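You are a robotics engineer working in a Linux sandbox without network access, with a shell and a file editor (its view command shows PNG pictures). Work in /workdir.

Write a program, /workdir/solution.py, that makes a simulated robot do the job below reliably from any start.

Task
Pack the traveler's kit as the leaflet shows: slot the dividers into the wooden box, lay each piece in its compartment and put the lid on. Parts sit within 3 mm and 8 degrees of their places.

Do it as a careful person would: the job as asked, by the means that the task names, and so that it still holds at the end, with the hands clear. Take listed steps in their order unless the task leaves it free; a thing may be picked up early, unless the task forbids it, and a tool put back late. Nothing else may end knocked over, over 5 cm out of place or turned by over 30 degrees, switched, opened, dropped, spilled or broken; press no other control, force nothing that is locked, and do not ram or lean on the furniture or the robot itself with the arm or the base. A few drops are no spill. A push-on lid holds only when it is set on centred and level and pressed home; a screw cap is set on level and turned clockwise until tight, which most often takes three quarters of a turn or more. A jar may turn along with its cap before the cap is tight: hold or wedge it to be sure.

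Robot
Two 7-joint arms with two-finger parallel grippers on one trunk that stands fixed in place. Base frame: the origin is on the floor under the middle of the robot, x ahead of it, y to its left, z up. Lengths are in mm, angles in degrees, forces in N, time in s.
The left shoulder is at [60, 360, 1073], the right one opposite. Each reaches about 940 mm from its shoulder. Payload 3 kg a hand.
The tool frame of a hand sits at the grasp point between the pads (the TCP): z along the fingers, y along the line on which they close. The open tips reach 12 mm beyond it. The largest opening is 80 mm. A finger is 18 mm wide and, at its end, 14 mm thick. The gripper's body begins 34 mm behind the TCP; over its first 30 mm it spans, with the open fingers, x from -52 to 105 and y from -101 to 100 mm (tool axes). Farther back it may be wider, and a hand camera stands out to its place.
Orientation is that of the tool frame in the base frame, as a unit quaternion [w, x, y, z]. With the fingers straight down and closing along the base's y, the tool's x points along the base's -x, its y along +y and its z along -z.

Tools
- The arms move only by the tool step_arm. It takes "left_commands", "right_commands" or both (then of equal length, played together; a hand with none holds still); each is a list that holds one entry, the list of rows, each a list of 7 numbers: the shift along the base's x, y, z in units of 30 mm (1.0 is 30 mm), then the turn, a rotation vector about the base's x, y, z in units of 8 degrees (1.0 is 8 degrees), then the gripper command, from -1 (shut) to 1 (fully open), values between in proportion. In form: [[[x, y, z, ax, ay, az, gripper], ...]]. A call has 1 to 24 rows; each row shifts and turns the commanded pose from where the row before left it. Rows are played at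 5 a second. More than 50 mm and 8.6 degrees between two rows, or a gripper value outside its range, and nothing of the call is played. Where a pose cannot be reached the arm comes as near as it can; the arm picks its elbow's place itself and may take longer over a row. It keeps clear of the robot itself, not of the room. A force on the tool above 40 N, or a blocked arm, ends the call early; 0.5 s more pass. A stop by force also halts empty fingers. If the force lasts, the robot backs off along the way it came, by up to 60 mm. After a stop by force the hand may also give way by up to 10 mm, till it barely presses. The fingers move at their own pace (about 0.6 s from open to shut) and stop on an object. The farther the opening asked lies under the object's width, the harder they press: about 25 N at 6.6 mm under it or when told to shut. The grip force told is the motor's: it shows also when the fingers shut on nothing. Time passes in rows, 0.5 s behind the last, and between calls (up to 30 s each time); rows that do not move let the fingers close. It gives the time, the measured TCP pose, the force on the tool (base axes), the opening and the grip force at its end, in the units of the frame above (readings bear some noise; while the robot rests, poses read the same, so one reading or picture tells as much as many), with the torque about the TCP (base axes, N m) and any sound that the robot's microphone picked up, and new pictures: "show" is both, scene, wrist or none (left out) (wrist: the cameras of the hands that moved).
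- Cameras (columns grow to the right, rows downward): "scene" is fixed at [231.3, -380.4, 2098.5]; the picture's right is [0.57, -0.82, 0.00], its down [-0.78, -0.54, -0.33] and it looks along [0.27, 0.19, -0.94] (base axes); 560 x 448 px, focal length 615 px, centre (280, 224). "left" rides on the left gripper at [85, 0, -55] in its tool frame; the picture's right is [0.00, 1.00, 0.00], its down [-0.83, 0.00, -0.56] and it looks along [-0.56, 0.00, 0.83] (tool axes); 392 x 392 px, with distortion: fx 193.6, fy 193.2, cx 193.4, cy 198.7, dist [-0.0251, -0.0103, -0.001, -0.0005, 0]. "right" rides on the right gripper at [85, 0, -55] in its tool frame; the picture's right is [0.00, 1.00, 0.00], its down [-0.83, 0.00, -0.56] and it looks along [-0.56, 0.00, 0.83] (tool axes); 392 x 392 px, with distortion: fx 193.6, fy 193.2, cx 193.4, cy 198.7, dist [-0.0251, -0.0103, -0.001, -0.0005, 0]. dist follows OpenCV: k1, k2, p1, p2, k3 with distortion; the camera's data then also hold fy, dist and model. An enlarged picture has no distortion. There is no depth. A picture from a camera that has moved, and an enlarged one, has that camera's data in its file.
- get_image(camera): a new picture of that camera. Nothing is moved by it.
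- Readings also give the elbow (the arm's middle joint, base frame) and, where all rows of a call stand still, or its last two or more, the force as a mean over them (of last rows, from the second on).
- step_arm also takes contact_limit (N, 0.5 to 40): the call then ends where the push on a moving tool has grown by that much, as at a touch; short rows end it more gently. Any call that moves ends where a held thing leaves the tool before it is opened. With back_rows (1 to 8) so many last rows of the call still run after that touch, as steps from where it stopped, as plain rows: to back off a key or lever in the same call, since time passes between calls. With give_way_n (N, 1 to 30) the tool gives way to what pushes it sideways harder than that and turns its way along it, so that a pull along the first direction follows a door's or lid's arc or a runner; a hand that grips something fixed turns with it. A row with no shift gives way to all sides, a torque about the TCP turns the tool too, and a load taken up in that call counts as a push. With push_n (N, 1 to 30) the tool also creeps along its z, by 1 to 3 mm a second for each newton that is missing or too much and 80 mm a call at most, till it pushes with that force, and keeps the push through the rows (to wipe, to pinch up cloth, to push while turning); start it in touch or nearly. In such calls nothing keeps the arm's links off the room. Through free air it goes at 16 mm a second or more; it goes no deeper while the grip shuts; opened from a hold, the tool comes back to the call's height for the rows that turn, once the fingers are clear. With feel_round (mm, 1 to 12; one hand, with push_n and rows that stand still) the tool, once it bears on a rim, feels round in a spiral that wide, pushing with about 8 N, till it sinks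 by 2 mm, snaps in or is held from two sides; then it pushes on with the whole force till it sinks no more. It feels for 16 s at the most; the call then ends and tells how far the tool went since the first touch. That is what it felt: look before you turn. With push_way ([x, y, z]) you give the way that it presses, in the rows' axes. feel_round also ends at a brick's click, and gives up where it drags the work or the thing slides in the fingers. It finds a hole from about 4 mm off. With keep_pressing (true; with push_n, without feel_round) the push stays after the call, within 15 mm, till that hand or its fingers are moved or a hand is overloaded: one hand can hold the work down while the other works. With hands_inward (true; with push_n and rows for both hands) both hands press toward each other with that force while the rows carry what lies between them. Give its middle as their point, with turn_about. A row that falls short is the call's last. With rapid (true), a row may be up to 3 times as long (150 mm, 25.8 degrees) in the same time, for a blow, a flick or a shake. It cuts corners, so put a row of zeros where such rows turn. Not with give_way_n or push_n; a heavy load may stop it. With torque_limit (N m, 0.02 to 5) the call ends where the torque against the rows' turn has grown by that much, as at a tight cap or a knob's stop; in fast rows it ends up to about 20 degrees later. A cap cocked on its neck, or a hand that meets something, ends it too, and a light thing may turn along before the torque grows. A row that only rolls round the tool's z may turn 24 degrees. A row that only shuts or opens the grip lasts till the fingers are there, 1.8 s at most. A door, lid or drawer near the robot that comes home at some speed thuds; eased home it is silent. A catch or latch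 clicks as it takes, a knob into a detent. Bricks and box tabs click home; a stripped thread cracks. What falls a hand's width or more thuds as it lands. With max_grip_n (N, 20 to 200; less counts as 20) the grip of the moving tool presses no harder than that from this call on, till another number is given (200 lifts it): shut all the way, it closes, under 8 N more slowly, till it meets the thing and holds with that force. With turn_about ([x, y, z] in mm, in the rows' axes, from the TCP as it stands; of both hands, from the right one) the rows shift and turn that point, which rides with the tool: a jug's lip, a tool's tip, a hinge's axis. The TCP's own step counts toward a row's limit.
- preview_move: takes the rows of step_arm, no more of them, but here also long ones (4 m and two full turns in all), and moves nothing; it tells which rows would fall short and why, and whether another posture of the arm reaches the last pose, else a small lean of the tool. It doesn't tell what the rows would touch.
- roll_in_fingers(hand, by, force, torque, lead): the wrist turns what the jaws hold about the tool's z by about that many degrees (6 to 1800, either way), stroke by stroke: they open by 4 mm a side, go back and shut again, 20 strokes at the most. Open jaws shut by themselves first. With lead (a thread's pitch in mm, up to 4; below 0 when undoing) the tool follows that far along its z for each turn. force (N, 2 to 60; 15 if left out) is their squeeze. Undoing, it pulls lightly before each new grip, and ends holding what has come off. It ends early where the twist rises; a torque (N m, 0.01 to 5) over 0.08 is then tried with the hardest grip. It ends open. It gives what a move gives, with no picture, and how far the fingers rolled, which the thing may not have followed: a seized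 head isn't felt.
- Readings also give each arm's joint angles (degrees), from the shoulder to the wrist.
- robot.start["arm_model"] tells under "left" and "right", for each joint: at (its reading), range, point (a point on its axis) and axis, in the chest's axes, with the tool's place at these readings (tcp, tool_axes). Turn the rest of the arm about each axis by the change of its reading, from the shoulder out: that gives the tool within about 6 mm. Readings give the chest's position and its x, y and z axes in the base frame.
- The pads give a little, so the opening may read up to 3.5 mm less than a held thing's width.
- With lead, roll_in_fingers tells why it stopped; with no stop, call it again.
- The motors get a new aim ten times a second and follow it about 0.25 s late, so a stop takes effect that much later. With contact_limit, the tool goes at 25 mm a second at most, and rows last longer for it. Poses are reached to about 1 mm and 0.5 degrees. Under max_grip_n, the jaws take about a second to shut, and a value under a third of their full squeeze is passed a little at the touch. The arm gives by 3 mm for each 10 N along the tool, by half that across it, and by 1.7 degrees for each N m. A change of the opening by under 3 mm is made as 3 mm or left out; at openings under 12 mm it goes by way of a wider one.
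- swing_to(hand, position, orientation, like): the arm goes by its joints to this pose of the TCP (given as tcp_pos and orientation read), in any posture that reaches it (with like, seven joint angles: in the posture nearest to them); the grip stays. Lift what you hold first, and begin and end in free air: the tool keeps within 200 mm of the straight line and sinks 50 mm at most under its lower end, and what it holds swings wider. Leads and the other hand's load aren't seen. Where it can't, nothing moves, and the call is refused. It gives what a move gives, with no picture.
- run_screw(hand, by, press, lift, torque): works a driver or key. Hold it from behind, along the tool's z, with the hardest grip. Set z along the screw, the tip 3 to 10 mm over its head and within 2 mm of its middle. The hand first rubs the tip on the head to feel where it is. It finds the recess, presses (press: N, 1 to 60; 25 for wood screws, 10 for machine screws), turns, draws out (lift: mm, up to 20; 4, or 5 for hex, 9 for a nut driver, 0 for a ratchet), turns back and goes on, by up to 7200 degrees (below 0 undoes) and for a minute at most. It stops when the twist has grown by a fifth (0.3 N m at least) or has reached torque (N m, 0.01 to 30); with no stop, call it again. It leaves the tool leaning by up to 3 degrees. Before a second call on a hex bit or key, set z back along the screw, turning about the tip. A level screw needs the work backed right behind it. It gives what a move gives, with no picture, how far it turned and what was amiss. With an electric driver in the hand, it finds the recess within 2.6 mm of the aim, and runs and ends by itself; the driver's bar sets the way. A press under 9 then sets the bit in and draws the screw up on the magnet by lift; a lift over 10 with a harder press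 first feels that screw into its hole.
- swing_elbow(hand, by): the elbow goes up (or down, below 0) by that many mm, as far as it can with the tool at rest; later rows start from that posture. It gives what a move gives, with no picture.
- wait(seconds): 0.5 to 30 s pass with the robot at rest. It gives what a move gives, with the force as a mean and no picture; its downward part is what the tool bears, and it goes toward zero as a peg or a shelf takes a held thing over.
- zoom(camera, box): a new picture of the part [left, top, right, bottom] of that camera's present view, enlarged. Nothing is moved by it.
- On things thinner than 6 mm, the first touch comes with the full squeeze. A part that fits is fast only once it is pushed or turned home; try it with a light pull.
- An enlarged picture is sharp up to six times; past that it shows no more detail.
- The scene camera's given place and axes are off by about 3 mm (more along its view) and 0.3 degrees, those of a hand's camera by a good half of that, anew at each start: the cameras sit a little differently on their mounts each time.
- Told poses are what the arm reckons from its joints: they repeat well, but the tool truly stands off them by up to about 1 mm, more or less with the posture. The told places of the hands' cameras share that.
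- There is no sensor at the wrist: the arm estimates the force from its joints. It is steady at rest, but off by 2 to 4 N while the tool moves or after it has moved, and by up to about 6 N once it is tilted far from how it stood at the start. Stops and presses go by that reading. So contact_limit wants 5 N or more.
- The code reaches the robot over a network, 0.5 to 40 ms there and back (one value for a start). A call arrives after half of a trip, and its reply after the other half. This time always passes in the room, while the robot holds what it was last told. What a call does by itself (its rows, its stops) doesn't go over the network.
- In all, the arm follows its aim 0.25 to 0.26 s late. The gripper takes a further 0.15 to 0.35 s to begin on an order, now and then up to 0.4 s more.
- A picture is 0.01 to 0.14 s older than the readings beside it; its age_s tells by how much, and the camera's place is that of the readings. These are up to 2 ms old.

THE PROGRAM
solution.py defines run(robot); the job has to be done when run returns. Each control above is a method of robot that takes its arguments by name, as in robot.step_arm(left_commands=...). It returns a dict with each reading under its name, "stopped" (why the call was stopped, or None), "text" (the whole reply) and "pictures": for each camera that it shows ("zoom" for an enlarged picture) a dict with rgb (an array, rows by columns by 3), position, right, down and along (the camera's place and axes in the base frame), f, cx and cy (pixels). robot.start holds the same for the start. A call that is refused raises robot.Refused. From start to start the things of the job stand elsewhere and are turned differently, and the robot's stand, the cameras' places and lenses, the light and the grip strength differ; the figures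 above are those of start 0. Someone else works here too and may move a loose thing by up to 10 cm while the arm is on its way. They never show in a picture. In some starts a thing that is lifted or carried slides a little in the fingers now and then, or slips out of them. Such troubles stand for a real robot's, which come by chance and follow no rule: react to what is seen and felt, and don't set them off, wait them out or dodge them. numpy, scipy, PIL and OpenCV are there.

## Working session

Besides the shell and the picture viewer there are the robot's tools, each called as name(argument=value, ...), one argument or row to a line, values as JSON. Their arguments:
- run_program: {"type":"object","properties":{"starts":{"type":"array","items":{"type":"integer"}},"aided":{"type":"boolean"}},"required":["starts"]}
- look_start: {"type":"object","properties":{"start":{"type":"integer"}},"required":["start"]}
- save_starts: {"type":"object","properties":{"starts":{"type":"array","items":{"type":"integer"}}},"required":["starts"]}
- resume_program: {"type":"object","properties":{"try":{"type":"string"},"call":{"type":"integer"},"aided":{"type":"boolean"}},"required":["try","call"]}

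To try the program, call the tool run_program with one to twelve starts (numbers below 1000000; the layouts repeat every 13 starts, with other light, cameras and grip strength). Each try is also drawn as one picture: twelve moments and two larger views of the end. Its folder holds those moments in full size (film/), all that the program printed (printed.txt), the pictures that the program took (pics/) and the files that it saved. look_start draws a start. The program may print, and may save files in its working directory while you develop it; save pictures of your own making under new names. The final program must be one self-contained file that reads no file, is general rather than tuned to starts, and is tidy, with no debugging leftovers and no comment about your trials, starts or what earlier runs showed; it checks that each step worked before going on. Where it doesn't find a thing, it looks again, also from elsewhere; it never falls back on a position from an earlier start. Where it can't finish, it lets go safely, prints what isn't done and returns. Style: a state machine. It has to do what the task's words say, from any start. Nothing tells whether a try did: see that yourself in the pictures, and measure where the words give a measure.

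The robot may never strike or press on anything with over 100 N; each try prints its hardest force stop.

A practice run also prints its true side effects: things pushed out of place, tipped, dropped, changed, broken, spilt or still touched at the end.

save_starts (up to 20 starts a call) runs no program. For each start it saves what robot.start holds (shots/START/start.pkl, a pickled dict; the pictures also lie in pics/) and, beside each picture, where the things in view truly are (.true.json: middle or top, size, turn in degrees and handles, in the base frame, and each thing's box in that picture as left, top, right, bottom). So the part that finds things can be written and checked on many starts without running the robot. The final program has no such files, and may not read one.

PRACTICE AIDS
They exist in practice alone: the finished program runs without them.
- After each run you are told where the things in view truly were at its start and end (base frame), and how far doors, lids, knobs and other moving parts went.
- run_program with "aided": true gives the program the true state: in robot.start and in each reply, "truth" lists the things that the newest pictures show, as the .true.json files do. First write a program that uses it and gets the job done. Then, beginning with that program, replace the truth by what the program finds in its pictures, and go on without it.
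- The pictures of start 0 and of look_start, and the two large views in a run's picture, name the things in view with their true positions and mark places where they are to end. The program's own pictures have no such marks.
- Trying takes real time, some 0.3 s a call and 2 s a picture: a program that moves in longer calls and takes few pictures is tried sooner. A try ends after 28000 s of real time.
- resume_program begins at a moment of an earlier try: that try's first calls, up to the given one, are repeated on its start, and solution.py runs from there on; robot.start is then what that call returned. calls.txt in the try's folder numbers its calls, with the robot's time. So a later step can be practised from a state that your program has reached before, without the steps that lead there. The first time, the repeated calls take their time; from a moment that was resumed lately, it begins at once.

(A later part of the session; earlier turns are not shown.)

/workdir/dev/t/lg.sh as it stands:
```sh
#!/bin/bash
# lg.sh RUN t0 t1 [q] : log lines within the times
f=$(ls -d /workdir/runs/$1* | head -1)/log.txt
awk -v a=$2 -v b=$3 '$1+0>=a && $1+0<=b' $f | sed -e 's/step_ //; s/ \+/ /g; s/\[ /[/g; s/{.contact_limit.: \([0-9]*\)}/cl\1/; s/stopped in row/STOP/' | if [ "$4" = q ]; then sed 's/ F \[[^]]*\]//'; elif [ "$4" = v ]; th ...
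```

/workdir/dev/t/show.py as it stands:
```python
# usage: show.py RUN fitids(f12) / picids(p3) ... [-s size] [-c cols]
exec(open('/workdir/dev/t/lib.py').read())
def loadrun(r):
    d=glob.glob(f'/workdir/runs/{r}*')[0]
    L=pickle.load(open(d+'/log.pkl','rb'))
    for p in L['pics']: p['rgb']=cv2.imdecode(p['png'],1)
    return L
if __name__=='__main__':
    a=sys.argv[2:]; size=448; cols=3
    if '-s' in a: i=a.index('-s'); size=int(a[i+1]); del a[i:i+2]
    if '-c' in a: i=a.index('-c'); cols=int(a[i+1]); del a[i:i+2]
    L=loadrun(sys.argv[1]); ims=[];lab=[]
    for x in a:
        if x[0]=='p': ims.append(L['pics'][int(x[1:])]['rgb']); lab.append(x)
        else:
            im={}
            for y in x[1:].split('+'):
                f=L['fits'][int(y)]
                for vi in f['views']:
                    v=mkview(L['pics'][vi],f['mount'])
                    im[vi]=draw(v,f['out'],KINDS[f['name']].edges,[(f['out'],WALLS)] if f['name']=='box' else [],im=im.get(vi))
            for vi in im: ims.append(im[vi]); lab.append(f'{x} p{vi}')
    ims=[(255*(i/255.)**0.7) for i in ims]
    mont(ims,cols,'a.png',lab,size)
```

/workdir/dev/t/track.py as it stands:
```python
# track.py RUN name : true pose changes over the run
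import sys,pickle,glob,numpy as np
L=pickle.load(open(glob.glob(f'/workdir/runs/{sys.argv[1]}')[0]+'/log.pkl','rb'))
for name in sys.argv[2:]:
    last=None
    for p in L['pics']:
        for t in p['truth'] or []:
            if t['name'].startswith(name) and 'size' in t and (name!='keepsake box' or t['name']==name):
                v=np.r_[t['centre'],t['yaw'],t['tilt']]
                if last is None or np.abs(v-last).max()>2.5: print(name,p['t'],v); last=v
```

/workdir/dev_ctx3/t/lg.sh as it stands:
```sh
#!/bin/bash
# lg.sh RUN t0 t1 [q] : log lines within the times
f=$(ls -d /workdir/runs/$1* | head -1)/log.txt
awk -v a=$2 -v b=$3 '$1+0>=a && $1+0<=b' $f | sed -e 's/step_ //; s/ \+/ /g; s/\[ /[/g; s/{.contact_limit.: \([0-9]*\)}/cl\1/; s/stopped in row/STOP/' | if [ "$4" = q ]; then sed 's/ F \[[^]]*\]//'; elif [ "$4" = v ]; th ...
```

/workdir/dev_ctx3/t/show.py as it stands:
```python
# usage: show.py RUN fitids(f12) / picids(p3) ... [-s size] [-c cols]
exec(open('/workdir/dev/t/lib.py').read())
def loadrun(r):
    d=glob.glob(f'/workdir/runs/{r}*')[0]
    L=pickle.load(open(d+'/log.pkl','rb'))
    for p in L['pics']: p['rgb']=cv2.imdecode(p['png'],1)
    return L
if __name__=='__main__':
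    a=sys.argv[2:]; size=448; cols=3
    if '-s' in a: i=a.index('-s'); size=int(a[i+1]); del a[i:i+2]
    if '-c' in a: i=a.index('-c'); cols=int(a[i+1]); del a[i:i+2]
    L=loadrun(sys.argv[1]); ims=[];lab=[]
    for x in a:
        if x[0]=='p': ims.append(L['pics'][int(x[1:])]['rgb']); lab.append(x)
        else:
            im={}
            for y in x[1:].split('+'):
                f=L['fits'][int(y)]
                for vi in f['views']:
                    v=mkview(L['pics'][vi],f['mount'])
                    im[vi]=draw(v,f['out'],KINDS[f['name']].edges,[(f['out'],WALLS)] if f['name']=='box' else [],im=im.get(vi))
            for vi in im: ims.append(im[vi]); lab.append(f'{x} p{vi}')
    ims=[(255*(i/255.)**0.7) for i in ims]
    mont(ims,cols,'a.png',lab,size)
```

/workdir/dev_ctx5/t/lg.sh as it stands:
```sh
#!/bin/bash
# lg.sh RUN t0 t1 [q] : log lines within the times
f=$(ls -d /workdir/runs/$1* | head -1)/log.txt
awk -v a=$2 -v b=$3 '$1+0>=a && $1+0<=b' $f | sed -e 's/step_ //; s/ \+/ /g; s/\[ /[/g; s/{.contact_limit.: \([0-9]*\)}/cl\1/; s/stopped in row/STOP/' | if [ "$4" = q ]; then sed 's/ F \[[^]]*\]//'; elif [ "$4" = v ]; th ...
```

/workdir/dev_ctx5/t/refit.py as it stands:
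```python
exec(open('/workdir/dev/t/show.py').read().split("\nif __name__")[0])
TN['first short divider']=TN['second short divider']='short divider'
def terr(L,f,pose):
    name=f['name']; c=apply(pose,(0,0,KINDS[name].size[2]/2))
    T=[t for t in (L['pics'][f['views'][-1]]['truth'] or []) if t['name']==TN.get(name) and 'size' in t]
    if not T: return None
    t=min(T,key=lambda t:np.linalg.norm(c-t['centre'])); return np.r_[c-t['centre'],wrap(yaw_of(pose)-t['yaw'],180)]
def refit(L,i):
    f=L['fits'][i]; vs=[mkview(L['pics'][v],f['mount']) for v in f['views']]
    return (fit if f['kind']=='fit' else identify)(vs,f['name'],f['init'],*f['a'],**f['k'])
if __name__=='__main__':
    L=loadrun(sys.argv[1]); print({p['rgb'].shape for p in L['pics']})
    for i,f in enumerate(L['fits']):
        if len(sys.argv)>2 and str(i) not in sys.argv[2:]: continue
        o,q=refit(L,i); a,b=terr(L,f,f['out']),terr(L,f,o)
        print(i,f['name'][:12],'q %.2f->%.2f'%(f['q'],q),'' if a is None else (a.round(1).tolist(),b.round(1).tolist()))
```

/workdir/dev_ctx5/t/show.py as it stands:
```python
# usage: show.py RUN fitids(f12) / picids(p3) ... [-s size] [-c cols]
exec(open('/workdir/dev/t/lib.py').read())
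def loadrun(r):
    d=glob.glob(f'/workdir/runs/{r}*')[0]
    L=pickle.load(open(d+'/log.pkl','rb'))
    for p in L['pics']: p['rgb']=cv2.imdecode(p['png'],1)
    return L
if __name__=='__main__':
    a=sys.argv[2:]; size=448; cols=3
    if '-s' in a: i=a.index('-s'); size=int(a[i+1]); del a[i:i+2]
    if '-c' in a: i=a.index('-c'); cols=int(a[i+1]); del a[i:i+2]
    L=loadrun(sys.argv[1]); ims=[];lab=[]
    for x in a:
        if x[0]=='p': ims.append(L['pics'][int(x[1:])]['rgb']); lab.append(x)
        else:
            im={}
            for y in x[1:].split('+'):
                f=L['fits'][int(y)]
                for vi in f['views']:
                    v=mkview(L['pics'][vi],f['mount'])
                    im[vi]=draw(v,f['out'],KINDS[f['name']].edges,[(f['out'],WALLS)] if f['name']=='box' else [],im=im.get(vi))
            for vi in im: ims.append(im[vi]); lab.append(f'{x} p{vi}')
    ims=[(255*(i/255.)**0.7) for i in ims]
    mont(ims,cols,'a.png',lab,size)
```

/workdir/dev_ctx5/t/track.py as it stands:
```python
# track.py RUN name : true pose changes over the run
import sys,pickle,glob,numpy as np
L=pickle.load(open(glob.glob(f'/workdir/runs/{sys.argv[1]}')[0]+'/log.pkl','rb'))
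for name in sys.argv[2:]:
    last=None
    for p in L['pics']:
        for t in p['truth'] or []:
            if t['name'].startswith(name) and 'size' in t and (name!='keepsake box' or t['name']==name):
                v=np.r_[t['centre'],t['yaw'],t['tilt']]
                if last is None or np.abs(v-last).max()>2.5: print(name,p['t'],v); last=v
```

run_program(
  starts=[46,37,40,35,26,28],
  aided=true,
)

```text
start 46: the program ran to its end; ended at 636 s after 510 calls; force stops 0; side effects: none; picture: runs/026_start46/film.png
truly, at the start (base frame, mm): keepsake box middle [782.0, -127.0, 760.0], turned -89.0 degrees; long divider middle [643.0, 134.0, 755.0], turned -95.0 degrees; short divider middle [575.0, 140.0, 755.0], turned -95.0 degrees; short divider middle [609.0, 137.0, 755.0], turned -95.0 degrees; bee seal tin middle [587.0, -448.0, 748.0], turned 6.0 degrees; tree seal tin middle [695.0, -289.0, 748.0], turned 170.0 degrees; teal washi tape middle [873.0, -305.0, 747.0], turned 47.0 degrees; postage stamp box middle [664.0, -152.0, 748.0], turned 18.0 degrees; pink ticket bundle middle [615.0, -364.0, 748.0], turned 23.0 degrees; manila tag bundle middle [720.0, -385.0, 747.0], turned -167.0 degrees; red washi tape middle [933.0, -458.0, 747.0], turned -34.0 degrees; little brass key middle [598.0, -66.0, 753.0], turned -65.0 degrees; keepsake box lid middle [792.0, 138.0, 756.0], turned -83.0 degrees; divider rest middle [609.0, 137.0, 746.0], turned -95.0 degrees; teal box inner wall middle [735.0, 327.0, 741.0], turned to -0.0 degrees (shut 90.0, open 0.0); teal box left front ear middle [607.0, 387.0, 741.0], turned to -0.0 degrees (shut 90.0, open 0.0)
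truly, at the end (base frame, mm): keepsake box middle [766.0, -127.0, 760.0], turned -74.0 degrees; long divider middle [765.0, -127.0, 756.0], turned -74.0 degrees; short divider middle [773.0, -150.0, 756.0], turned -164.0 degrees; short divider middle [753.0, -84.0, 756.0], turned -164.0 degrees; teal washi tape middle [794.0, -107.0, 752.0], turned -28.0 degrees; postage stamp box middle [729.0, -126.0, 753.0], turned -74.0 degrees; little brass key middle [753.0, -205.0, 762.0], turned -74.0 degrees; keepsake box lid middle [766.0, -127.0, 790.0], turned -74.0 degrees; teal box left front ear middle [607.0, 387.0, 741.0], turned to -0.0 degrees (shut 90.0, open 0.0); teal box left side middle [606.0, 489.0, 741.0], turned to 0.0 degrees (shut 90.0, open 0.0); teal box left back ear middle [607.0, 590.0, 741.0], turned to 0.0 degrees (shut 90.0, open 0.0); key rest middle [597.0, -65.0, 745.0], turned -65.0 degrees; teal box front wall middle [735.0, 387.0, 741.0], turned to -0.0 degrees (shut 90.0, open 0.0); teal box middle [735.0, 489.0, 741.0], turned 0.0 degrees; teal box wall top middle [735.0, 357.0, 741.0], turned to -0.0 degrees (shut 90.0, open 0.0); teal box inner wall middle [735.0, 327.0, 741.0], turned to -0.0 degrees (shut 90.0, open 0.0)
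truly, parts that move: teal box inner wall turns from 90 (shut) to 0 (open) degrees: -0 at the start, -0 to -0 on the way, -0 at the end; teal box left front ear turns from 90 (shut) to 0 (open) degrees: -0 at the start, -0 to -0 on the way, -0 at the end; teal box left side turns from 90 (shut) to 0 (open) degrees: 0 at the start, 0 to 0 on the way, 0 at the end; teal box left back ear turns from 90 (shut) to 0 (open) degrees: 0 at the start, 0 to 0 on the way, 0 at the end; teal box wall top turns from 90 (shut) to 0 (open) degrees: -0 at the start, -0 to -0 on the way, -0 at the end; teal box front wall turns from 90 (shut) to 0 (open) degrees: -0 at the start, -0 to -0 on the way, -0 at the end
241 bee  [ 1.4 -1.8] 0
556 pink [-1.  -1.8] 0
pics 115 cpu 19

start 37: the program ran to its end; ended at 694 s after 539 calls; force stops 0; side effects: none; picture: runs/026_start37/film.png
truly, at the start (base frame, mm): keepsake box middle [800.0, -153.0, 760.0], turned 43.0 degrees; long divider middle [637.0, 121.0, 755.0], turned -89.0 degrees; short divider middle [569.0, 120.0, 755.0], turned -89.0 degrees; short divider middle [603.0, 120.0, 755.0], turned -89.0 degrees; bee seal tin middle [570.0, -193.0, 748.0], turned -122.0 degrees; tree seal tin middle [805.0, -473.0, 748.0], turned 10.0 degrees; teal washi tape middle [684.0, -462.0, 747.0], turned -25.0 degrees; postage stamp box middle [651.0, -357.0, 748.0], turned 68.0 degrees; pink ticket bundle middle [609.0, -70.0, 748.0], turned 13.0 degrees; manila tag bundle middle [883.0, -423.0, 747.0], turned 5.0 degrees; red washi tape middle [842.0, -347.0, 747.0], turned -36.0 degrees; little brass key middle [631.0, -161.0, 753.0], turned -90.0 degrees; keepsake box lid middle [810.0, 127.0, 756.0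], turned -96.0 degrees; divider rest middle [603.0, 120.0, 746.0], turned -89.0 degrees; key rest middle [630.0, -160.0, 745.0], turned -90.0 degrees; teal box left front ear middle [607.0, 387.0, 741.0], turned to -0.0 degrees (shut 90.0, open 0.0)
truly, at the end (base frame, mm): keepsake box middle [757.0, -130.0, 760.0], turned 89.0 degrees; long divider middle [758.0, -130.0, 756.0], turned 89.0 degrees; short divider middle [758.0, -106.0, 756.0], turned 179.0 degrees; short divider middle [757.0, -175.0, 756.0], turned 179.0 degrees; bee seal tin middle [723.0, -208.0, 753.0], turned 90.0 degrees; tree seal tin middle [790.0, -209.0, 753.0], turned 89.0 degrees; postage stamp box middle [791.0, -141.0, 753.0], turned 89.0 degrees; pink ticket bundle middle [724.0, -59.0, 753.0], turned 89.0 degrees; manila tag bundle middle [793.0, -60.0, 752.0], turned 89.0 degrees; red washi tape middle [722.0, -140.0, 767.0], turned 127.0 degrees; little brass key middle [791.0, -60.0, 762.0], turned 89.0 degrees; keepsake box lid middle [758.0, -131.0, 790.0], turned -91.0 degrees; teal box left front ear middle [607.0, 387.0, 741.0], turned to -0.0 degrees (shut 90.0, open 0.0); teal box left side middle [606.0, 489.0, 741.0], turned to 0.0 degrees (shut 90.0, open 0.0); key rest middle [630.0, -160.0, 745.0], turned -90.0 degrees; teal box left back ear middle [607.0, 590.0, 741.0], turned to 0.0 degrees (shut 90.0, open 0.0)
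truly, parts that move: teal box left front ear turns from 90 (shut) to 0 (open) degrees: -0 at the start, -0 to -0 on the way, -0 at the end; teal box left side turns from 90 (shut) to 0 (open) degrees: 0 at the start, 0 to 0 on the way, 0 at the end; teal box left back ear turns from 90 (shut) to 0 (open) degrees: 0 at the start, 0 to 0 on the way, 0 at the end; teal box inner wall turns from 90 (shut) to 0 (open) degrees: -0 at the start, -0 to -0 on the way, -0 at the end; teal box wall top turns from 90 (shut) to 0 (open) degrees: -0 at the start, -0 to -0 on the way, -0 at the end

pics 116 cpu 18

start 40: the program ran to its end; ended at 772 s after 605 calls; force stops 0; side effects: none; picture: runs/026_start40/film.png
truly, at the start (base frame, mm): keepsake box middle [795.0, -131.0, 760.0], turned -92.0 degrees; long divider middle [671.0, 136.0, 755.0], turned -79.0 degrees; short divider middle [605.0, 123.0, 755.0], turned -79.0 degrees; short divider middle [638.0, 130.0, 755.0], turned -79.0 degrees; bee seal tin middle [896.0, -335.0, 748.0], turned 111.0 degrees; tree seal tin middle [833.0, -459.0, 748.0], turned 161.0 degrees; teal washi tape middle [913.0, -122.0, 747.0], turned 162.0 degrees; postage stamp box middle [613.0, -37.0, 748.0], turned -133.0 degrees; pink ticket bundle middle [627.0, -424.0, 748.0], turned 36.0 degrees; manila tag bundle middle [781.0, -364.0, 747.0], turned -44.0 degrees; red washi tape middle [600.0, -257.0, 747.0], turned -128.0 degrees; little brass key middle [671.0, -240.0, 753.0], turned -73.0 degrees; keepsake box lid middle [824.0, 148.0, 756.0], turned -105.0 degrees; divider rest middle [638.0, 130.0, 746.0], turned -79.0 degrees; teal box inner wall middle [735.0, 327.0, 741.0], turned to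 -0.0 degrees (shut 90.0, open 0.0); key rest middle [670.0, -239.0, 745.0], turned -73.0 degrees
truly, at the end (base frame, mm): keepsake box middle [747.0, -152.0, 760.0], turned -62.0 degrees; long divider middle [747.0, -152.0, 756.0], turned -62.0 degrees; short divider middle [759.0, -173.0, 756.0], turned -152.0 degrees; short divider middle [726.0, -112.0, 756.0], turned -152.0 degrees; bee seal tin middle [740.0, -66.0, 753.0], turned -68.0 degrees; teal washi tape middle [772.0, -126.0, 752.0], turned 100.0 degrees; postage stamp box middle [712.0, -158.0, 753.0], turned -60.0 degrees; little brass key middle [750.0, -230.0, 762.0], turned -62.0 degrees; keepsake box lid middle [747.0, -153.0, 790.0], turned -62.0 degrees; key rest middle [670.0, -239.0, 745.0], turned -73.0 degrees; teal box left front ear middle [607.0, 387.0, 741.0], turned to -0.0 degrees (shut 90.0, open 0.0); teal box left side middle [606.0, 489.0, 741.0], turned to 0.0 degrees (shut 90.0, open 0.0); teal box front wall middle [735.0, 387.0, 741.0], turned to -0.0 degrees (shut 90.0, open 0.0); teal box middle [735.0, 489.0, 741.0], turned 0.0 degrees; teal box wall top middle [735.0, 357.0, 741.0], turned to -0.0 degrees (shut 90.0, open 0.0); teal box inner wall middle [735.0, 327.0, 741.0], turned to -0.0 degrees (shut 90.0, open 0.0)
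truly, parts that move: teal box inner wall turns from 90 (shut) to 0 (open) degrees: -0 at the start, -0 to -0 on the way, -0 at the end; teal box left front ear turns from 90 (shut) to 0 (open) degrees: -0 at the start, -0 to -0 on the way, -0 at the end; teal box left side turns from 90 (shut) to 0 (open) degrees: 0 at the start, 0 to 0 on the way, 0 at the end; teal box wall top turns from 90 (shut) to 0 (open) degrees: -0 at the start, -0 to -0 on the way, -0 at the end; teal box front wall turns from 90 (shut) to 0 (open) degrees: -0 at the start, -0 to -0 on the way, -0 at the end
276 bee  [-0.  -0.2] 6
291 bee  [ 0.5 -0.8] -6
307 bee  [-1.   0.5] 6
323 bee  [0.8 0.6] -6
546 Setback: the held thing slipped out of the fingers.
693 bee  [ 0.4 -0.5] -6
pics 130 cpu 28

start 35: the program ran to its end; ended at 739 s after 563 calls; force stops 0; side effects: none; picture: runs/026_start35/film.png
truly, at the start (base frame, mm): keepsake box middle [778.0, -140.0, 760.0], turned 78.0 degrees; long divider middle [670.0, 150.0, 755.0], turned -97.0 degrees; short divider middle [602.0, 159.0, 755.0], turned -97.0 degrees; short divider middle [636.0, 155.0, 755.0], turned -97.0 degrees; bee seal tin middle [915.0, -200.0, 748.0], turned 169.0 degrees; tree seal tin middle [600.0, -487.0, 748.0], turned 44.0 degrees; teal washi tape middle [673.0, -336.0, 747.0], turned -7.0 degrees; postage stamp box middle [802.0, -320.0, 748.0], turned 177.0 degrees; pink ticket bundle middle [592.0, -380.0, 748.0], turned 179.0 degrees; manila tag bundle middle [900.0, -484.0, 747.0], turned -163.0 degrees; red washi tape middle [711.0, -440.0, 747.0], turned 116.0 degrees; little brass key middle [587.0, -82.0, 753.0], turned -78.0 degrees; keepsake box lid middle [805.0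, 138.0, 756.0], turned -91.0 degrees; divider rest middle [636.0, 155.0, 746.0], turned -97.0 degrees; key rest middle [586.0, -81.0, 745.0], turned -78.0 degrees; teal box left front ear middle [607.0, 387.0, 741.0], turned to -0.0 degrees (shut 90.0, open 0.0)
truly, at the end (base frame, mm): keepsake box middle [748.0, -122.0, 760.0], turned 98.0 degrees; long divider middle [748.0, -123.0, 756.0], turned 98.0 degrees; short divider middle [754.0, -167.0, 756.0], turned -172.0 degrees; short divider middle [745.0, -99.0, 756.0], turned -172.0 degrees; teal washi tape middle [714.0, -136.0, 752.0], turned 91.0 degrees; postage stamp box middle [782.0, -126.0, 753.0], turned 98.0 degrees; pink ticket bundle middle [705.0, -60.0, 753.0], turned 98.0 degrees; manila tag bundle middle [773.0, -49.0, 752.0], turned 98.0 degrees; red washi tape middle [716.0, -138.0, 767.0], turned -145.0 degrees; little brass key middle [772.0, -49.0, 762.0], turned 97.0 degrees; keepsake box lid middle [748.0, -123.0, 790.0], turned -82.0 degrees; teal box left front ear middle [607.0, 387.0, 741.0], turned to -0.0 degrees (shut 90.0, open 0.0); teal box left side middle [606.0, 489.0, 741.0], turned to 0.0 degrees (shut 90.0, open 0.0); key rest middle [586.0, -81.0, 745.0], turned -78.0 degrees; teal box front wall middle [735.0, 387.0, 741.0], turned to -0.0 degrees (shut 90.0, open 0.0); teal box middle [735.0, 489.0, 741.0], turned 0.0 degrees
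truly, parts that move: teal box left front ear turns from 90 (shut) to 0 (open) degrees: -0 at the start, -0 to -0 on the way, -0 at the end; teal box left side turns from 90 (shut) to 0 (open) degrees: 0 at the start, 0 to 0 on the way, 0 at the end; teal box front wall turns from 90 (shut) to 0 (open) degrees: -0 at the start, -0 to -0 on the way, -0 at the end; teal box inner wall turns from 90 (shut) to 0 (open) degrees: -0 at the start, -0 to -0 on the way, -0 at the end; teal box wall top turns from 90 (shut) to 0 (open) degrees: -0 at the start, -0 to -0 on the way, -0 at the end
318 tree [1.7 2.7] -1
617 pink [2.8 0. ] 0
634 pink [-2.2 -0.4] 0
635 stam [-2.5 -1.2] 0
658 stam [2.2 0.9] 0
pics 119 cpu 18

start 26: the program ran to its end; ended at 649 s after 508 calls; force stops 0; side effects: none; picture: runs/026_start26/film.png
truly, at the start (base frame, mm): keepsake box middle [772.0, -143.0, 760.0], turned -89.0 degrees; long divider middle [668.0, 153.0, 755.0], turned -99.0 degrees; short divider middle [601.0, 164.0, 755.0], turned -99.0 degrees; short divider middle [634.0, 158.0, 755.0], turned -99.0 degrees; bee seal tin middle [771.0, -343.0, 748.0], turned 51.0 degrees; tree seal tin middle [694.0, -400.0, 748.0], turned 107.0 degrees; teal washi tape middle [836.0, -382.0, 747.0], turned -91.0 degrees; postage stamp box middle [629.0, -236.0, 748.0], turned -45.0 degrees; pink ticket bundle middle [592.0, -390.0, 748.0], turned 144.0 degrees; manila tag bundle middle [644.0, -482.0, 747.0], turned 40.0 degrees; red washi tape middle [806.0, -471.0, 747.0], turned -8.0 degrees; little brass key middle [615.0, -28.0, 753.0], turned -84.0 degrees; keepsake box lid middle [825.0, 128.0, 756.0], turned -89.0 degrees; key rest middle [613.0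, -27.0, 745.0], turned -84.0 degrees; divider rest middle [634.0, 158.0, 746.0], turned -99.0 degrees
truly, at the end (base frame, mm): keepsake box middle [744.0, -126.0, 760.0], turned -89.0 degrees; long divider middle [744.0, -126.0, 756.0], turned -89.0 degrees; short divider middle [745.0, -150.0, 756.0], turned -179.0 degrees; short divider middle [744.0, -81.0, 756.0], turned -179.0 degrees; bee seal tin middle [776.0, -47.0, 753.0], turned -88.0 degrees; tree seal tin middle [708.0, -48.0, 753.0], turned -90.0 degrees; teal washi tape middle [778.0, -115.0, 752.0], turned -29.0 degrees; postage stamp box middle [709.0, -115.0, 753.0], turned -89.0 degrees; pink ticket bundle middle [780.0, -193.0, 753.0], turned -89.0 degrees; manila tag bundle middle [711.0, -196.0, 752.0], turned -89.0 degrees; red washi tape middle [780.0, -115.0, 767.0], turned -155.0 degrees; little brass key middle [714.0, -197.0, 762.0], turned -89.0 degrees; keepsake box lid middle [745.0, -125.0, 790.0], turned -89.0 degrees; teal box left front ear middle [607.0, 387.0, 741.0], turned to -0.0 degrees (shut 90.0, open 0.0); teal box left side middle [606.0, 489.0, 741.0], turned to 0.0 degrees (shut 90.0, open 0.0); teal box left back ear middle [607.0, 590.0, 741.0], turned to 0.0 degrees (shut 90.0, open 0.0)
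truly, parts that move: teal box left front ear turns from 90 (shut) to 0 (open) degrees: -0 at the start, -0 to -0 on the way, -0 at the end; teal box left side turns from 90 (shut) to 0 (open) degrees: 0 at the start, 0 to 0 on the way, 0 at the end; teal box left back ear turns from 90 (shut) to 0 (open) degrees: 0 at the start, 0 to 0 on the way, 0 at the end; teal box inner wall turns from 90 (shut) to 0 (open) degrees: -0 at the start, -0 to -0 on the way, -0 at the end; teal box wall top turns from 90 (shut) to 0 (open) degrees: -0 at the start, -0 to -0 on the way, -0 at the end
245 bee  [ 4.4 -0.2] 0
pics 113 cpu 19

start 28: the program ran to its end; ended at 672 s after 527 calls; force stops 0; side effects: none; picture: runs/026_start28/film.png
truly, at the start (base frame, mm): keepsake box middle [824.0, -139.0, 760.0], turned -89.0 degrees; long divider middle [657.0, 49.0, 755.0], turned -89.0 degrees; short divider middle [589.0, 48.0, 755.0], turned -89.0 degrees; short divider middle [623.0, 49.0, 755.0], turned -89.0 degrees; bee seal tin middle [709.0, -136.0, 748.0], turned -69.0 degrees; tree seal tin middle [594.0, -492.0, 748.0], turned -32.0 degrees; teal washi tape middle [810.0, -453.0, 747.0], turned 35.0 degrees; postage stamp box middle [596.0, -247.0, 748.0], turned 171.0 degrees; pink ticket bundle middle [643.0, -368.0, 748.0], turned -115.0 degrees; manila tag bundle middle [781.0, -342.0, 747.0], turned -58.0 degrees; red washi tape middle [852.0, -318.0, 747.0], turned -6.0 degrees; little brass key middle [587.0, -153.0, 753.0], turned -98.0 degrees; keepsake box lid middle [786.0, 132.0, 756.0], turned -102.0 degrees; key rest middle [586.0, -152.0, 745.0], turned -98.0 degrees; divider rest middle [623.0, 49.0, 746.0], turned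 -89.0 degrees
truly, at the end (base frame, mm): keepsake box middle [747.0, -136.0, 760.0], turned -89.0 degrees; long divider middle [747.0, -136.0, 756.0], turned -89.0 degrees; short divider middle [748.0, -160.0, 756.0], turned -179.0 degrees; short divider middle [747.0, -91.0, 756.0], turned -179.0 degrees; bee seal tin middle [779.0, -57.0, 753.0], turned -87.0 degrees; teal washi tape middle [782.0, -125.0, 752.0], turned -56.0 degrees; postage stamp box middle [712.0, -126.0, 753.0], turned -89.0 degrees; pink ticket bundle middle [783.0, -204.0, 753.0], turned -90.0 degrees; manila tag bundle middle [713.0, -206.0, 752.0], turned -89.0 degrees; red washi tape middle [782.0, -124.0, 767.0], turned 55.0 degrees; little brass key middle [715.0, -208.0, 762.0], turned -89.0 degrees; keepsake box lid middle [748.0, -136.0, 790.0], turned -89.0 degrees; key rest middle [586.0, -152.0, 745.0], turned -98.0 degrees; teal box left front ear middle [607.0, 387.0, 741.0], turned to -0.0 degrees (shut 90.0, open 0.0); teal box left side middle [606.0, 489.0, 741.0], turned to 0.0 degrees (shut 90.0, open 0.0); teal box left back ear middle [607.0, 590.0, 741.0], turned to 0.0 degrees (shut 90.0, open 0.0)
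truly, parts that move: teal box left front ear turns from 90 (shut) to 0 (open) degrees: -0 at the start, -0 to -0 on the way, -0 at the end; teal box left side turns from 90 (shut) to 0 (open) degrees: 0 at the start, 0 to 0 on the way, 0 at the end; teal box left back ear turns from 90 (shut) to 0 (open) degrees: 0 at the start, 0 to 0 on the way, 0 at the end; teal box inner wall turns from 90 (shut) to 0 (open) degrees: -0 at the start, -0 to -0 on the way, -0 at the end; teal box wall top turns from 90 (shut) to 0 (open) degrees: -0 at the start, -0 to -0 on the way, -0 at the end
266 bee  [1.6 3. ] -2
295 Setback: the fingers met something on their way down to the tree tin.
pics 120 cpu 20
```

```bash
cd /workdir && python3 dev/t/ev.py 026 2>&1 | cut -c1-250 | tail -30; W=150 dev/t/lg.sh 026_start35 605 660 | grep -v swing
```

```text
26_start26 bee  4.4,-0.2>0.9,-0.6 T1.3,-0.6/0 | tree 0.6,1.0>0.5,0.3 T1.7,0.3/-1 | teal 0.9,-0.5 T1.3,-0.3 | stam -0.5,0.3>-0.7,-0.1 T-0.4,-0.2/0 | pink -1.0,-0.1>-0.5,-0.4 T-0.2,-1.1/0 | mani 0.2,0.3>0.5,0.2 T0.2,-0.2/0 | red  0.7,1.1>1.0,1.1 T1.3,0
26_start28 bee  1.6,3.0>0.3,-0.9 T0.9,-1.5/2 | tree 1.5,-0.9>0.1,-1.0 T1.0,-1.4/0 | teal -0.1,1.0 T-0.1,0.6 | stam 0.3,0.4>-0.7,0.2 T-1.0,-0.3/0 | pink 0.1,0.5>-0.6,0.6 T-0.6,-0.3/0 | mani 0.3,0.6>1.0,0.6 T0.5,-0.4/0 | red  -0.6,0.6>-1.2,0.8 T-1.1,-0
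26_start35 bee  -1.6,-0.2>-1.5,-0.8 T-0.8,-0.8/0 | tree 1.7,2.7>-1.0,0.4 T-0.6,0.7/0 | teal 1.6,0.3 T2.1,0.9 | stam -0.7,-0.3>2.2,0.9 T2.0,0.3/0 | pink -0.6,-0.2>-2.2,-0.4 T-2.0,-1.0/0 | mani 0.5,-0.2>1.2,0.1 T1.1,-0.0/0 | red  -0.3,-1.3>-0.8,-1.0 T-
26_start37 bee  0.1,-0.8>0.7,-1.5 T1.1,-0.4/0 | tree 0.5,0.2>0.5,0.2 T0.9,0.5/0 | teal 1.0,1.0 T0.9,1.3 | stam 0.1,0.4>-0.4,0.3 T-0.1,0.4/0 | pink 1.2,-0.2>1.2,0.1 T1.7,-0.8/0 | mani 0.9,0.1>1.1,0.1 T1.4,0.3/0 | red  -0.1,0.4>-0.1,0.2 T0.1,0.4 | key 
26_start40 bee  -0.0,-0.2>0.4,-0.5 T0.8,0.7/-6 | tree 0.6,0.3>-1.8,0.1 T-1.0,0.3/0 | teal -0.2,-0.4 T0.2,-0.7 | stam 0.5,0.0>-1.0,1.3 T-0.6,0.8/2 | pink 1.0,-0.3>-1.2,0.7 T0.3,0.1/0 | mani 0.9,1.5>1.0,-1.5 T-0.6,-0.9/0 | red  0.5,-0.2>-0.2,-0.0 T0.7,
26_start46 bee  1.4,-1.8>1.1,-0.8 T1.8,-1.1/0 | tree -0.3,-0.4>-1.0,-0.7 T0.1,-1.5/0 | teal -0.2,-1.1 T-0.4,-1.0 | stam -0.4,-0.1>-1.8,-0.2 T0.0,-1.0/0 | pink -0.7,-0.2>-1.0,-1.8 T-0.5,-0.6/0 | mani 0.1,0.3>0.8,0.3 T0.8,-0.9/0 | red  -1.1,0.2>-1.5,-0
 605.0 #461 r n3 [772.1, -48.4, 773.7] yaw 97.4 lean 0.2 w 13.6 F [-0.7, -0.3, 0.3] 
 606.5 #462 r n4 [772.1, -48.3, 798.9] yaw 97.4 lean 0.2 w 13.6 F [1.3, -1.3, 1.3] 
 606.5 STATE choose key
 606.5 STATE verify key
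 607.4 #463 r n1 [772.4, -48.3, 827.6] yaw 97.4 lean 0.2 w 13.6 F [1.5, -0.8, -0.1] 
 608.8 #464 r n2 [772.4, -48.1, 879.3] yaw 97.5 lean 0.2 w 79.9 F [0.9, -1.1, 0.2] 
 611.9 #465 r n13 [766.1, -52.2, 879.5] yaw 23.3 lean 0.2 w 79.9 F [0.5, 0.3, 1.4] 
 611.9 fit101 box v[93] q0.88 [747.7 -123. 740.1] 97.6/0.0 moved [-0.1 -0.1 0.1] 0.1 err [0.7 -1. 0.1] -0.4 tilt 0
 611.9 ident102 key v[94] q0.90 [772.9 -50.7 759.8] 97.1/0.0 moved [-1.2 -0.1 0. ] -0.5 err [1.9 -1.7 0. ] 0.1 tilt 0
 611.9 off key [-1.2 -0.1 0. ] -0.5 lean 0.0
 611.9 STATE choose key
 611.9 STATE verify key
 613.2 #468 r n3 [757.7, -123.4, 879.9] yaw 18.9 lean 0.2 w 79.9 F [0.9, 1.1, 0.1] 
 614.2 fit103 box v[95] q0.88 [747.2 -122.7 740.2] 97.5/0.0 moved [0.4 0.5 0.2] -0.1 err [0.2 -0.7 0.2] -0.5 tilt 0
 614.2 fit104 red tape v[96] q0.83 [715.5 -138.2 760.2] 97.5/0.0 moved [-0.8 -1. 0. ] 0.0 err [-0.5 -0.2 0.7] -117.5 tilt 0
 614.2 off red tape [-0.8 -1. 0. ] 0.0 lean 0.0
 614.2 STATE choose red tape
 614.2 STATE verify red tape
 615.5 #472 r n3 [765.3, -52.9, 880.2] yaw 23.5 lean 0.2 w 79.9 F [1.9, 0.6, 0.8] 
 615.5 fit105 box v[97] q0.87 [747.5 -122.7 740.3] 97.6/0.0 moved [-0.1 -0.3 0.3] 0.0 err [0.5 -0.7 0.3] -0.4 tilt 0
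 615.5 fit106 manila tags v[98] q0.66 [772.3 -48.5 745.3] 97.4/0.0 moved [1.2 0.1 0. ] -0.2 err [0.3 -0.5 0.7] 0.4 tilt 0
 615.5 sign manila tags 0.136
 615.5 ident107 manila tags v[99] q0.58 [772.1 -48.7 745.3] 97.4/0.0 moved [1.1 0.3 0. ] -0.2 err [0.1 -0.7 0.7] 0.4 tilt 0
 615.5 sign manila tags 0.136
 615.5 ident108 manila tags v[99] q0.58 [772.1 -48.7 745.3] 97.4/0.0 moved [1. -2.3 0. ] -0.1 err [0.1 -0.7 0.7] 0.4 tilt 0
 615.5 off manila tags [1.2 0.1 0. ] -0.2 lean 0.0
 615.5 STATE choose manila tags
 615.5 STATE verify manila tags
 616.6 #476 r n1 [744.6, -40.9, 879.3] yaw 24.8 lean 0.1 w 79.9 F [2.2, -2.3, -0.7] 
 616.6 fit109 box v[100] q0.88 [748.3 -125.1 740.1] 97.4/0.0 moved [-2.5 -0.5 0.1] -0.2 err [1.3 -3.1 0.1] -0.6 tilt 0
 616.6 fit110 pink tickets v[101] q0.94 [704.8 -58.4 745.1] 97.7/0.0 moved [2.8 0. 0. ] 0.3 err [0.8 0.6 0.1] -0.3 tilt 0
 616.6 off pink tickets [2.8 0. 0. ] 0.3 lean 0.0
 616.6 >> 617 pink [2.8 0. ] 0
 616.6 STATE drag pink tickets
 620.0 #479 r n13 [704.1, -58.3, 879.5] yaw 97.9 lean 0.3 w 13.9 F [0.6, 0.5, 0.7] 
 622.1 #481 r n3 [704.8, -58.1, 785.1] yaw 97.7 lean 0.1 w 13.9 F [2.0, -0.3, 0.0] 
 624.1 #482 r n10 [704.8, -58.4, 773.1] yaw 97.7 lean 0.1 w 13.9 F [1.1, 0.8, 0.1] cl5 STOP 7 (right hand): the force on the tool changed by as much a
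 625.2 #483 r n6 [705.0, -58.3, 773.1] yaw 97.7 lean 0.1 w 13.9 F [2.2, -0.5, 0.1] cl5 STOP 3 (right hand): the force on the tool changed by as much a
 627.4 #484 r n8 [705.5, -58.7, 773.3] yaw 97.7 lean 0.2 w 13.9 F [-0.2, 2.1, 7.8] {'push_n': 8, 'push_way': [0, 0, -1]} 
 628.5 #485 r n3 [705.7, -61.2, 780.8] yaw 97.7 lean 0.1 w 13.9 F [1.0, -0.3, 0.6] 
 628.5 STATE choose pink tickets
 628.5 STATE verify pink tickets
 629.4 #486 r n2 [705.6, -61.4, 827.7] yaw 97.7 lean 0.1 w 13.9 F [2.8, 0.2, 2.0] 
 630.8 #487 r n2 [705.0, -61.4, 879.3] yaw 97.2 lean 0.3 w 79.6 F [1.6, 0.6, 1.4] 
 633.9 #488 r n13 [745.4, -42.8, 879.1] yaw 24.5 lean 0.4 w 79.6 F [1.2, -0.3, -1.4] 
 633.9 fit111 box v[102] q0.87 [747.5 -122.8 739.9] 97.6/0.0 moved [2.4 0.5 -0.1] 0.1 err [0.5 -0.8 -0.1] 0.6 tilt 0
 633.9 fit112 pink tickets v[103] q0.99 [704.9 -61.1 744.9] 97.8/0.0 moved [-2.2 -0.4 0. ] 0.2 err [-0.1 -1.1 -0.1] -0.2 tilt 0
 633.9 off pink tickets [-2.2 -0.4 0. ] 0.2 lean 0.0
 633.9 >> 634 pink [-2.2 -0.4] 0
 633.9 STATE choose pink tickets
 633.9 STATE verify pink tickets
 635.2 #491 r n3 [793.1, -125.7, 879.4] yaw 17.7 lean 0.4 w 79.6 F [0.9, 0.3, 0.1] 
 635.2 fit113 box v[104] q0.86 [747. -121.6 739.3] 97.6/0.0 moved [1.3 0.3 -0.7] 0.0 err [0. 0.4 -0.7] 0.6 tilt 0
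 635.2 fit114 stamp box v[105] q1.00 [784.2 -129.7 744.3] 97.3/0.0 moved [-2.5 -1.2 0. ] -0.3 err [0.2 -0.7 -0.9] 0.3 tilt 0
 635.2 off stamp box [-2.5 -1.2 0. ] -0.3 lean 0.0
 635.2 >> 635 stam [-2.5 -1.2] 0
 635.2 STATE drag stamp box
 638.1 #494 r n11 [788.3, -128.6, 879.4] yaw 83.5 lean 0.3 w 13.9 F [-0.3, -1.5, -0.2] 
 640.6 #495 r n10 [784.4, -130.6, 879.4] yaw 142.2 lean 0.3 w 13.9 F [2.2, -1.3, 0.0] 
 642.7 #497 r n3 [784.0, -129.4, 784.2] yaw 142.1 lean 0.2 w 13.9 F [-0.1, -0.4, -0.1] 
 644.6 #498 r n10 [784.4, -129.9, 773.2] yaw 142.1 lean 0.2 w 13.9 F [1.3, -0.6, -0.4] cl5 STOP 7 (right hand): the force on the tool changed by as mu
 645.8 #499 r n6 [784.8, -129.7, 773.1] yaw 142.1 lean 0.2 w 13.9 F [1.4, 0.1, -0.7] cl5 STOP 3 (right hand): the force on the tool changed by as much
 647.9 #500 r n8 [784.5, -128.9, 773.1] yaw 142.6 lean 0.3 w 13.9 F [2.1, -2.9, 8.9] {'push_n': 8, 'push_way': [0, 0, -1]} 
 649.0 #501 r n3 [782.1, -127.7, 779.1] yaw 142.7 lean 0.0 w 13.9 F [2.2, 0.8, -1.3] 
 649.0 STATE choose stamp box
 649.0 STATE verify stamp box
 650.1 #502 r n2 [782.3, -127.3, 828.2] yaw 142.7 lean 0.1 w 13.9 F [1.4, 2.0, -0.8] 
 651.5 #503 r n2 [782.0, -127.2, 879.4] yaw 142.7 lean 0.2 w 79.6 F [1.3, -2.1, -1.7] 
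 654.4 #504 r n12 [787.7, -125.6, 880.3] yaw 76.5 lean 0.3 w 79.6 F [1.3, -1.2, 1.2] 
 656.9 #505 r n10 [792.5, -123.3, 879.8] yaw 17.9 lean 0.4 w 79.6 F [3.2, -3.2, -1.5] 
 658.2 fit115 box v[106] q0.86 [748.3 -123.3 740. ] 97.5/0.0 moved [-1.9 -1. 0. ] -0.1 err [1.3 -1.3 0. ] -0.5 tilt 0
 658.2 fit116 stamp box v[107] q0.97 [782.8 -127.1 745. ] 97.6/0.0 moved [2.2 0.9 0. ] 0.1 err [0.8 -1.1 -0.1] -0.4 tilt 0
 658.2 off stamp box [2.2 0.9 0. ] 0.1 lean 0.0
 658.2 >> 658 stam [2.2 0.9] 0
 658.2 STATE choose stamp box
 658.2 STATE verify stamp box
 659.5 #509 r n3 [811.9, -193.0, 879.6] yaw 12.7 lean 0.2 w 79.6 F [0.7, -2.6, -0.9] 
 659.5 fit117 box v[108] q0.88 [747.6 -122.5 739.6] 97.5/0.0 moved [0.9 0.6 -0.4] 0.0 err [0.6 -0.5 -0.4] -0.5 tilt 0
 659.5 ident118 tree tin v[109] q0.91 [791.9 -197.9 744.6] 98.5/0.0 moved [-1. 0.4 0. ] 1.0 err [0.9 -0.9 -0.4] 0.5 tilt 0
 659.5 off tree tin [-1. 0.4 0. ] 1.0 lean 0.0
 659.5 STATE choose tree tin
 659.5 STATE verify tree tin
```

```bash
cd /workdir && W=150 dev/t/lg.sh 026_start40 255 277 v; W=150 dev/t/lg.sh 026_start28 285 296;  W=150 dev/t/lg.sh 026_start26 228 246 v
```

```text
 260.7 held47 bee tin v[39] q0.78 [742.3 -66.8 809.3] -62.1/0.1 moved [1.7 0.6 0.5] 0.0 err [-0.7 0.2 0.3] -6.1 tilt 0
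 260.7 slip xyz [0.5 0.8 -0.4] pitch 3.3
 260.7 fit48 box v[40] q0.89 [747.9 -151.5 739.1] -61.6/0.0 moved [-0.7 0.1 -0.9] 0.2 err [-0.1 0.5 -0.9] 0.4 tilt 0
 267.2 STATE choose bee tin
 267.2 STATE verify bee tin
 276.0 fit49 box v[41] q0.89 [748.2 -151.5 740.1] -61.9/0.0 moved [0.2 0.2 0.1] -0.3 err [0.2 -0.5 0.1] 0.1 tilt 0
 276.0 ident50 bee tin v[42] q0.78 [741. -65.2 745.1] -55.9/0.0 moved [-0. -0.2 0. ] 6.0 err [-0. -0.2 0.1] 0.1 tilt 0
 276.0 off bee tin [-0. -0.2 0. ] 6.0 lean 0.0
 276.0 >> 276 bee [-0. -0.2] 6
 276.0 STATE drag bee tin
 287.5 #212 r n12 [594.2, -352.7, 880.6] yaw -83.1 lean 0.4 w 50.0 F [1.0, 0.8, -0.1] 
 288.8 #213 swing r n0 [594.3, -352.3, 880.1] yaw -83.0 lean 0.3 w 50.0 F [0.5, 0.1, -0.8] 
 290.3 #214 r n5 [594.5, -492.5, 880.2] yaw -83.0 lean 0.2 w 50.0 F [0.2, 1.1, -0.7] 
 291.4 #215 r n2 [594.7, -492.5, 827.9] yaw -83.0 lean 0.2 w 50.0 F [0.9, 0.1, 0.2] 
 291.4 fit54 tree tin v[46] q0.78 [593.9 -492.6 740. ] -33.0/0.0 moved [-0.9 -0.2 0. ] -0.0 err [-0.1 -0.6 0. ] -1.0 tilt 0
 292.8 #217 r n4 [593.6, -492.5, 773.2] yaw -83.0 lean 0.1 w 50.0 F [-0.1, -0.2, -0.2] 
 294.2 #218 r n6 [594.1, -492.1, 768.7] yaw -83.0 lean 0.2 w 50.0 F [0.6, 0.0, -0.7] cl10 STOP 5 (right hand): the force on the tool changed by as muc
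 295.4 #219 r n5 [594.4, -492.4, 768.5] yaw -83.0 lean 0.5 w 49.9 F [-0.5, -0.2, -0.6] cl10 STOP 3 (right hand): the force on the tool changed by as m
 295.4 SETBACK the fingers met something on their way down to the tree tin
 295.4 >> Setback: the fingers met something on their way down to the tree tin.
 295.4 STATE recover tree tin
 231.5 held45 bee tin v[37] q0.72 [775.2 -45. 810.9] -88.6/0.5 moved [-0. 0.9 0.5] 0.0 err [1.2 0.1 1.9] -0.6 tilt 0
 231.5 slip xyz [-0.7 0.7 -0.5] pitch 0.3
 231.5 fit46 box v[38] q0.86 [742.4 -125. 740.6] -88.4/0.0 moved [-0. 0.1 0.6] 0.1 err [1.4 0. 0.6] 0.6 tilt 0
 238.6 STATE choose bee tin
 238.6 STATE verify bee tin
 244.6 fit47 box v[39] q0.84 [743. -125.7 740.6] -88.6/0.0 moved [0.8 0.6 0.6] -0.3 err [1. -0.7 0.6] 0.4 tilt 0
 244.6 ident48 bee tin v[40] q0.82 [775.5 -49.8 745.6] -88.6/0.0 moved [4.4 -0.2 0. ] -0.0 err [1.5 0.2 0.6] -0.6 tilt 0
 244.6 off bee tin [4.4 -0.2 0. ] -0.0 lean 0.0
 244.6 >> 245 bee [4.4 -0.2] 0
 244.6 STATE drag bee tin
```

```bash
cd /workdir && python3 dev/t/track.py 026_start28 'tree seal tin'; W=150 dev/t/lg.sh 026_start40 245 256 v; python3 dev/t/show.py 026_start35 f109 f111 f113 f115 -s 640 -c 2
```

```text
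tree seal tin 11.4 [ 594. -492.  748.  -32.    0.]
tree seal tin 310.0 [ 652. -498.  748.  -32.    0.]
tree seal tin 351.9 [ 699. -440.  748.  -12.    0.]
tree seal tin 377.0 [710. -58. 817. -89.   0.]
tree seal tin 386.6 [710. -58. 753. -89.   0.]
 247.7 held46 bee tin v[38] q0.68 [842.2 -309.8 740.2] 128.1/3.3 moved [-0.4 -0.2 0.2] -0.0 err [1.8 -0.8 0.1] -0.9 tilt 0
 247.7 slip xyz [0.7 -0.2 -0.1] pitch -3.3
 249.1 STATE lay bee tin
```

View /workdir/view/a.png

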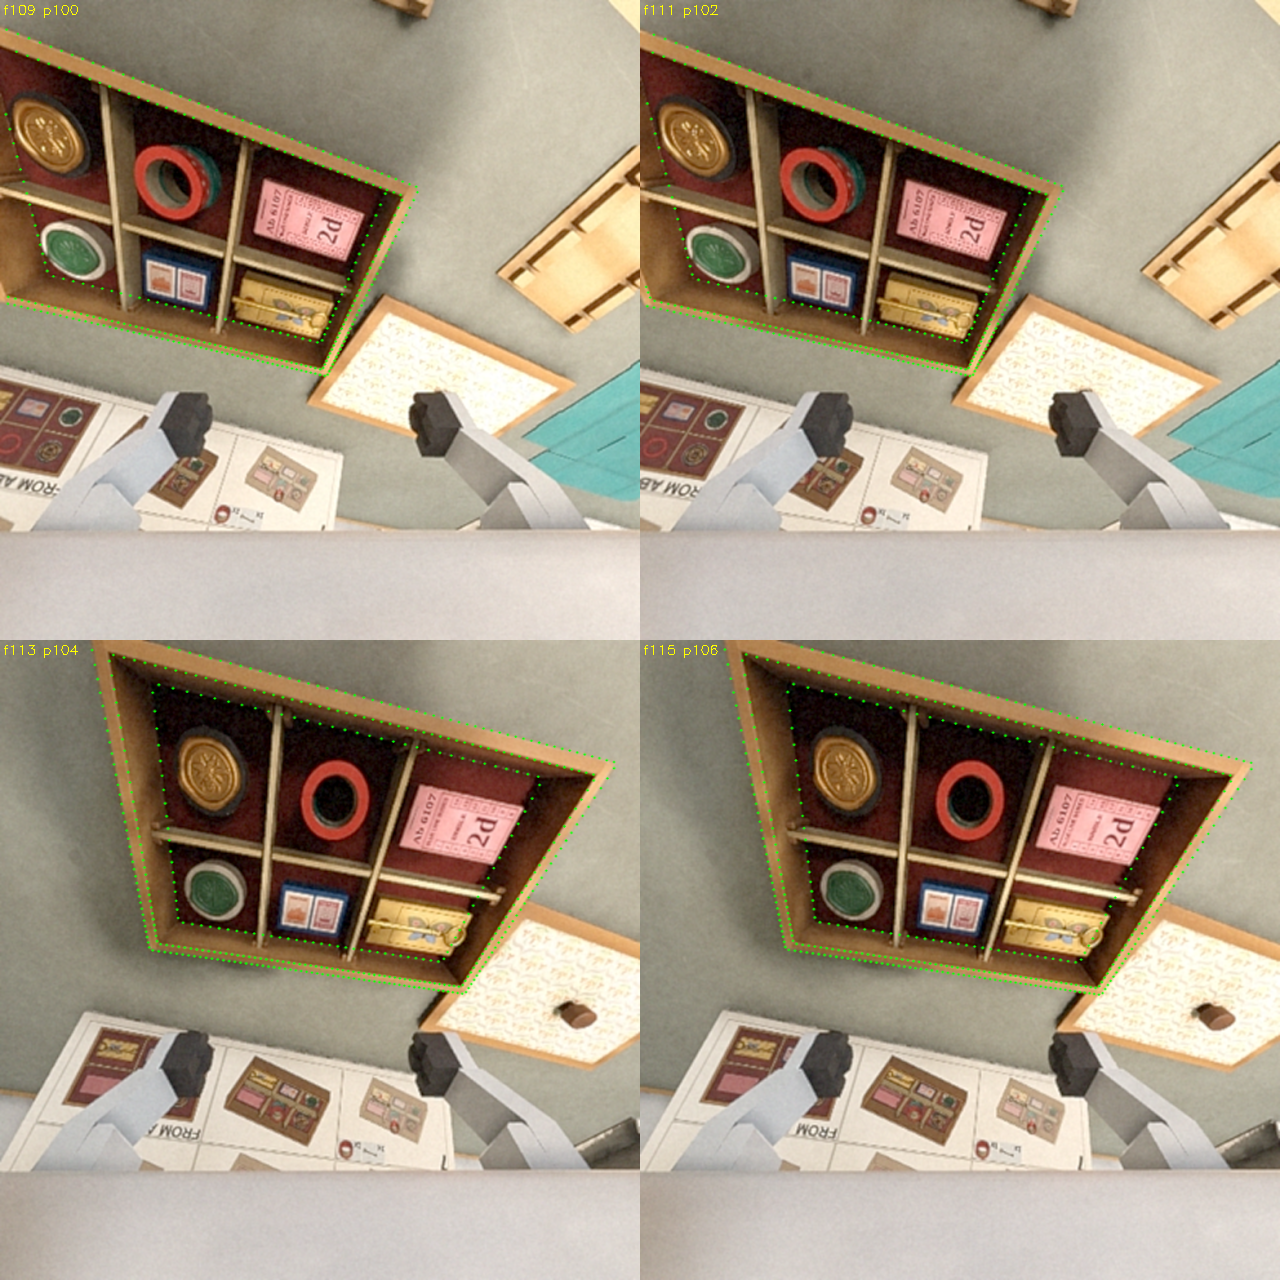

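```bash
cd /workdir && OMP_NUM_THREADS=1 python3 dev/t/heldturn.py 026; python3 dev/t/show.py 026_start40 p38 p39 -s 400 -c 2
```

```text
026_start26 bee true+1 [+0 0.41/0.41] [+0 0.56/0.56]; tre true-0 [+2 0.31/0.29] [+0 0.32/0.32]
026_start28 bee true-0 [+0 0.62/0.62] [+0 0.67/0.67]; tre true+0 [-1 0.38/0.37] [-1 0.37/0.37]
026_start35 bee true+0 [+0 0.63/0.63] [+0 0.61/0.61]; tre true+0 [+0 0.57/0.57] [-1 0.63/0.62]
026_start37 bee true+1 [+0 0.39/0.39] [-1 0.46/0.46]; tre true+1 [-1 0.63/0.63] [-1 0.69/0.68]
026_start40 bee true+5 [+7 0.24/0.15] [+2 0.17/0.16]; tre true-1 [+0 0.56/0.56] [+1 0.49/0.49]
026_start46 bee true+0 [+13 0.20/0.14] [-2 0.16/0.16]; tre true+0 [+1 0.56/0.55] [+0 0.56/0.56]
```

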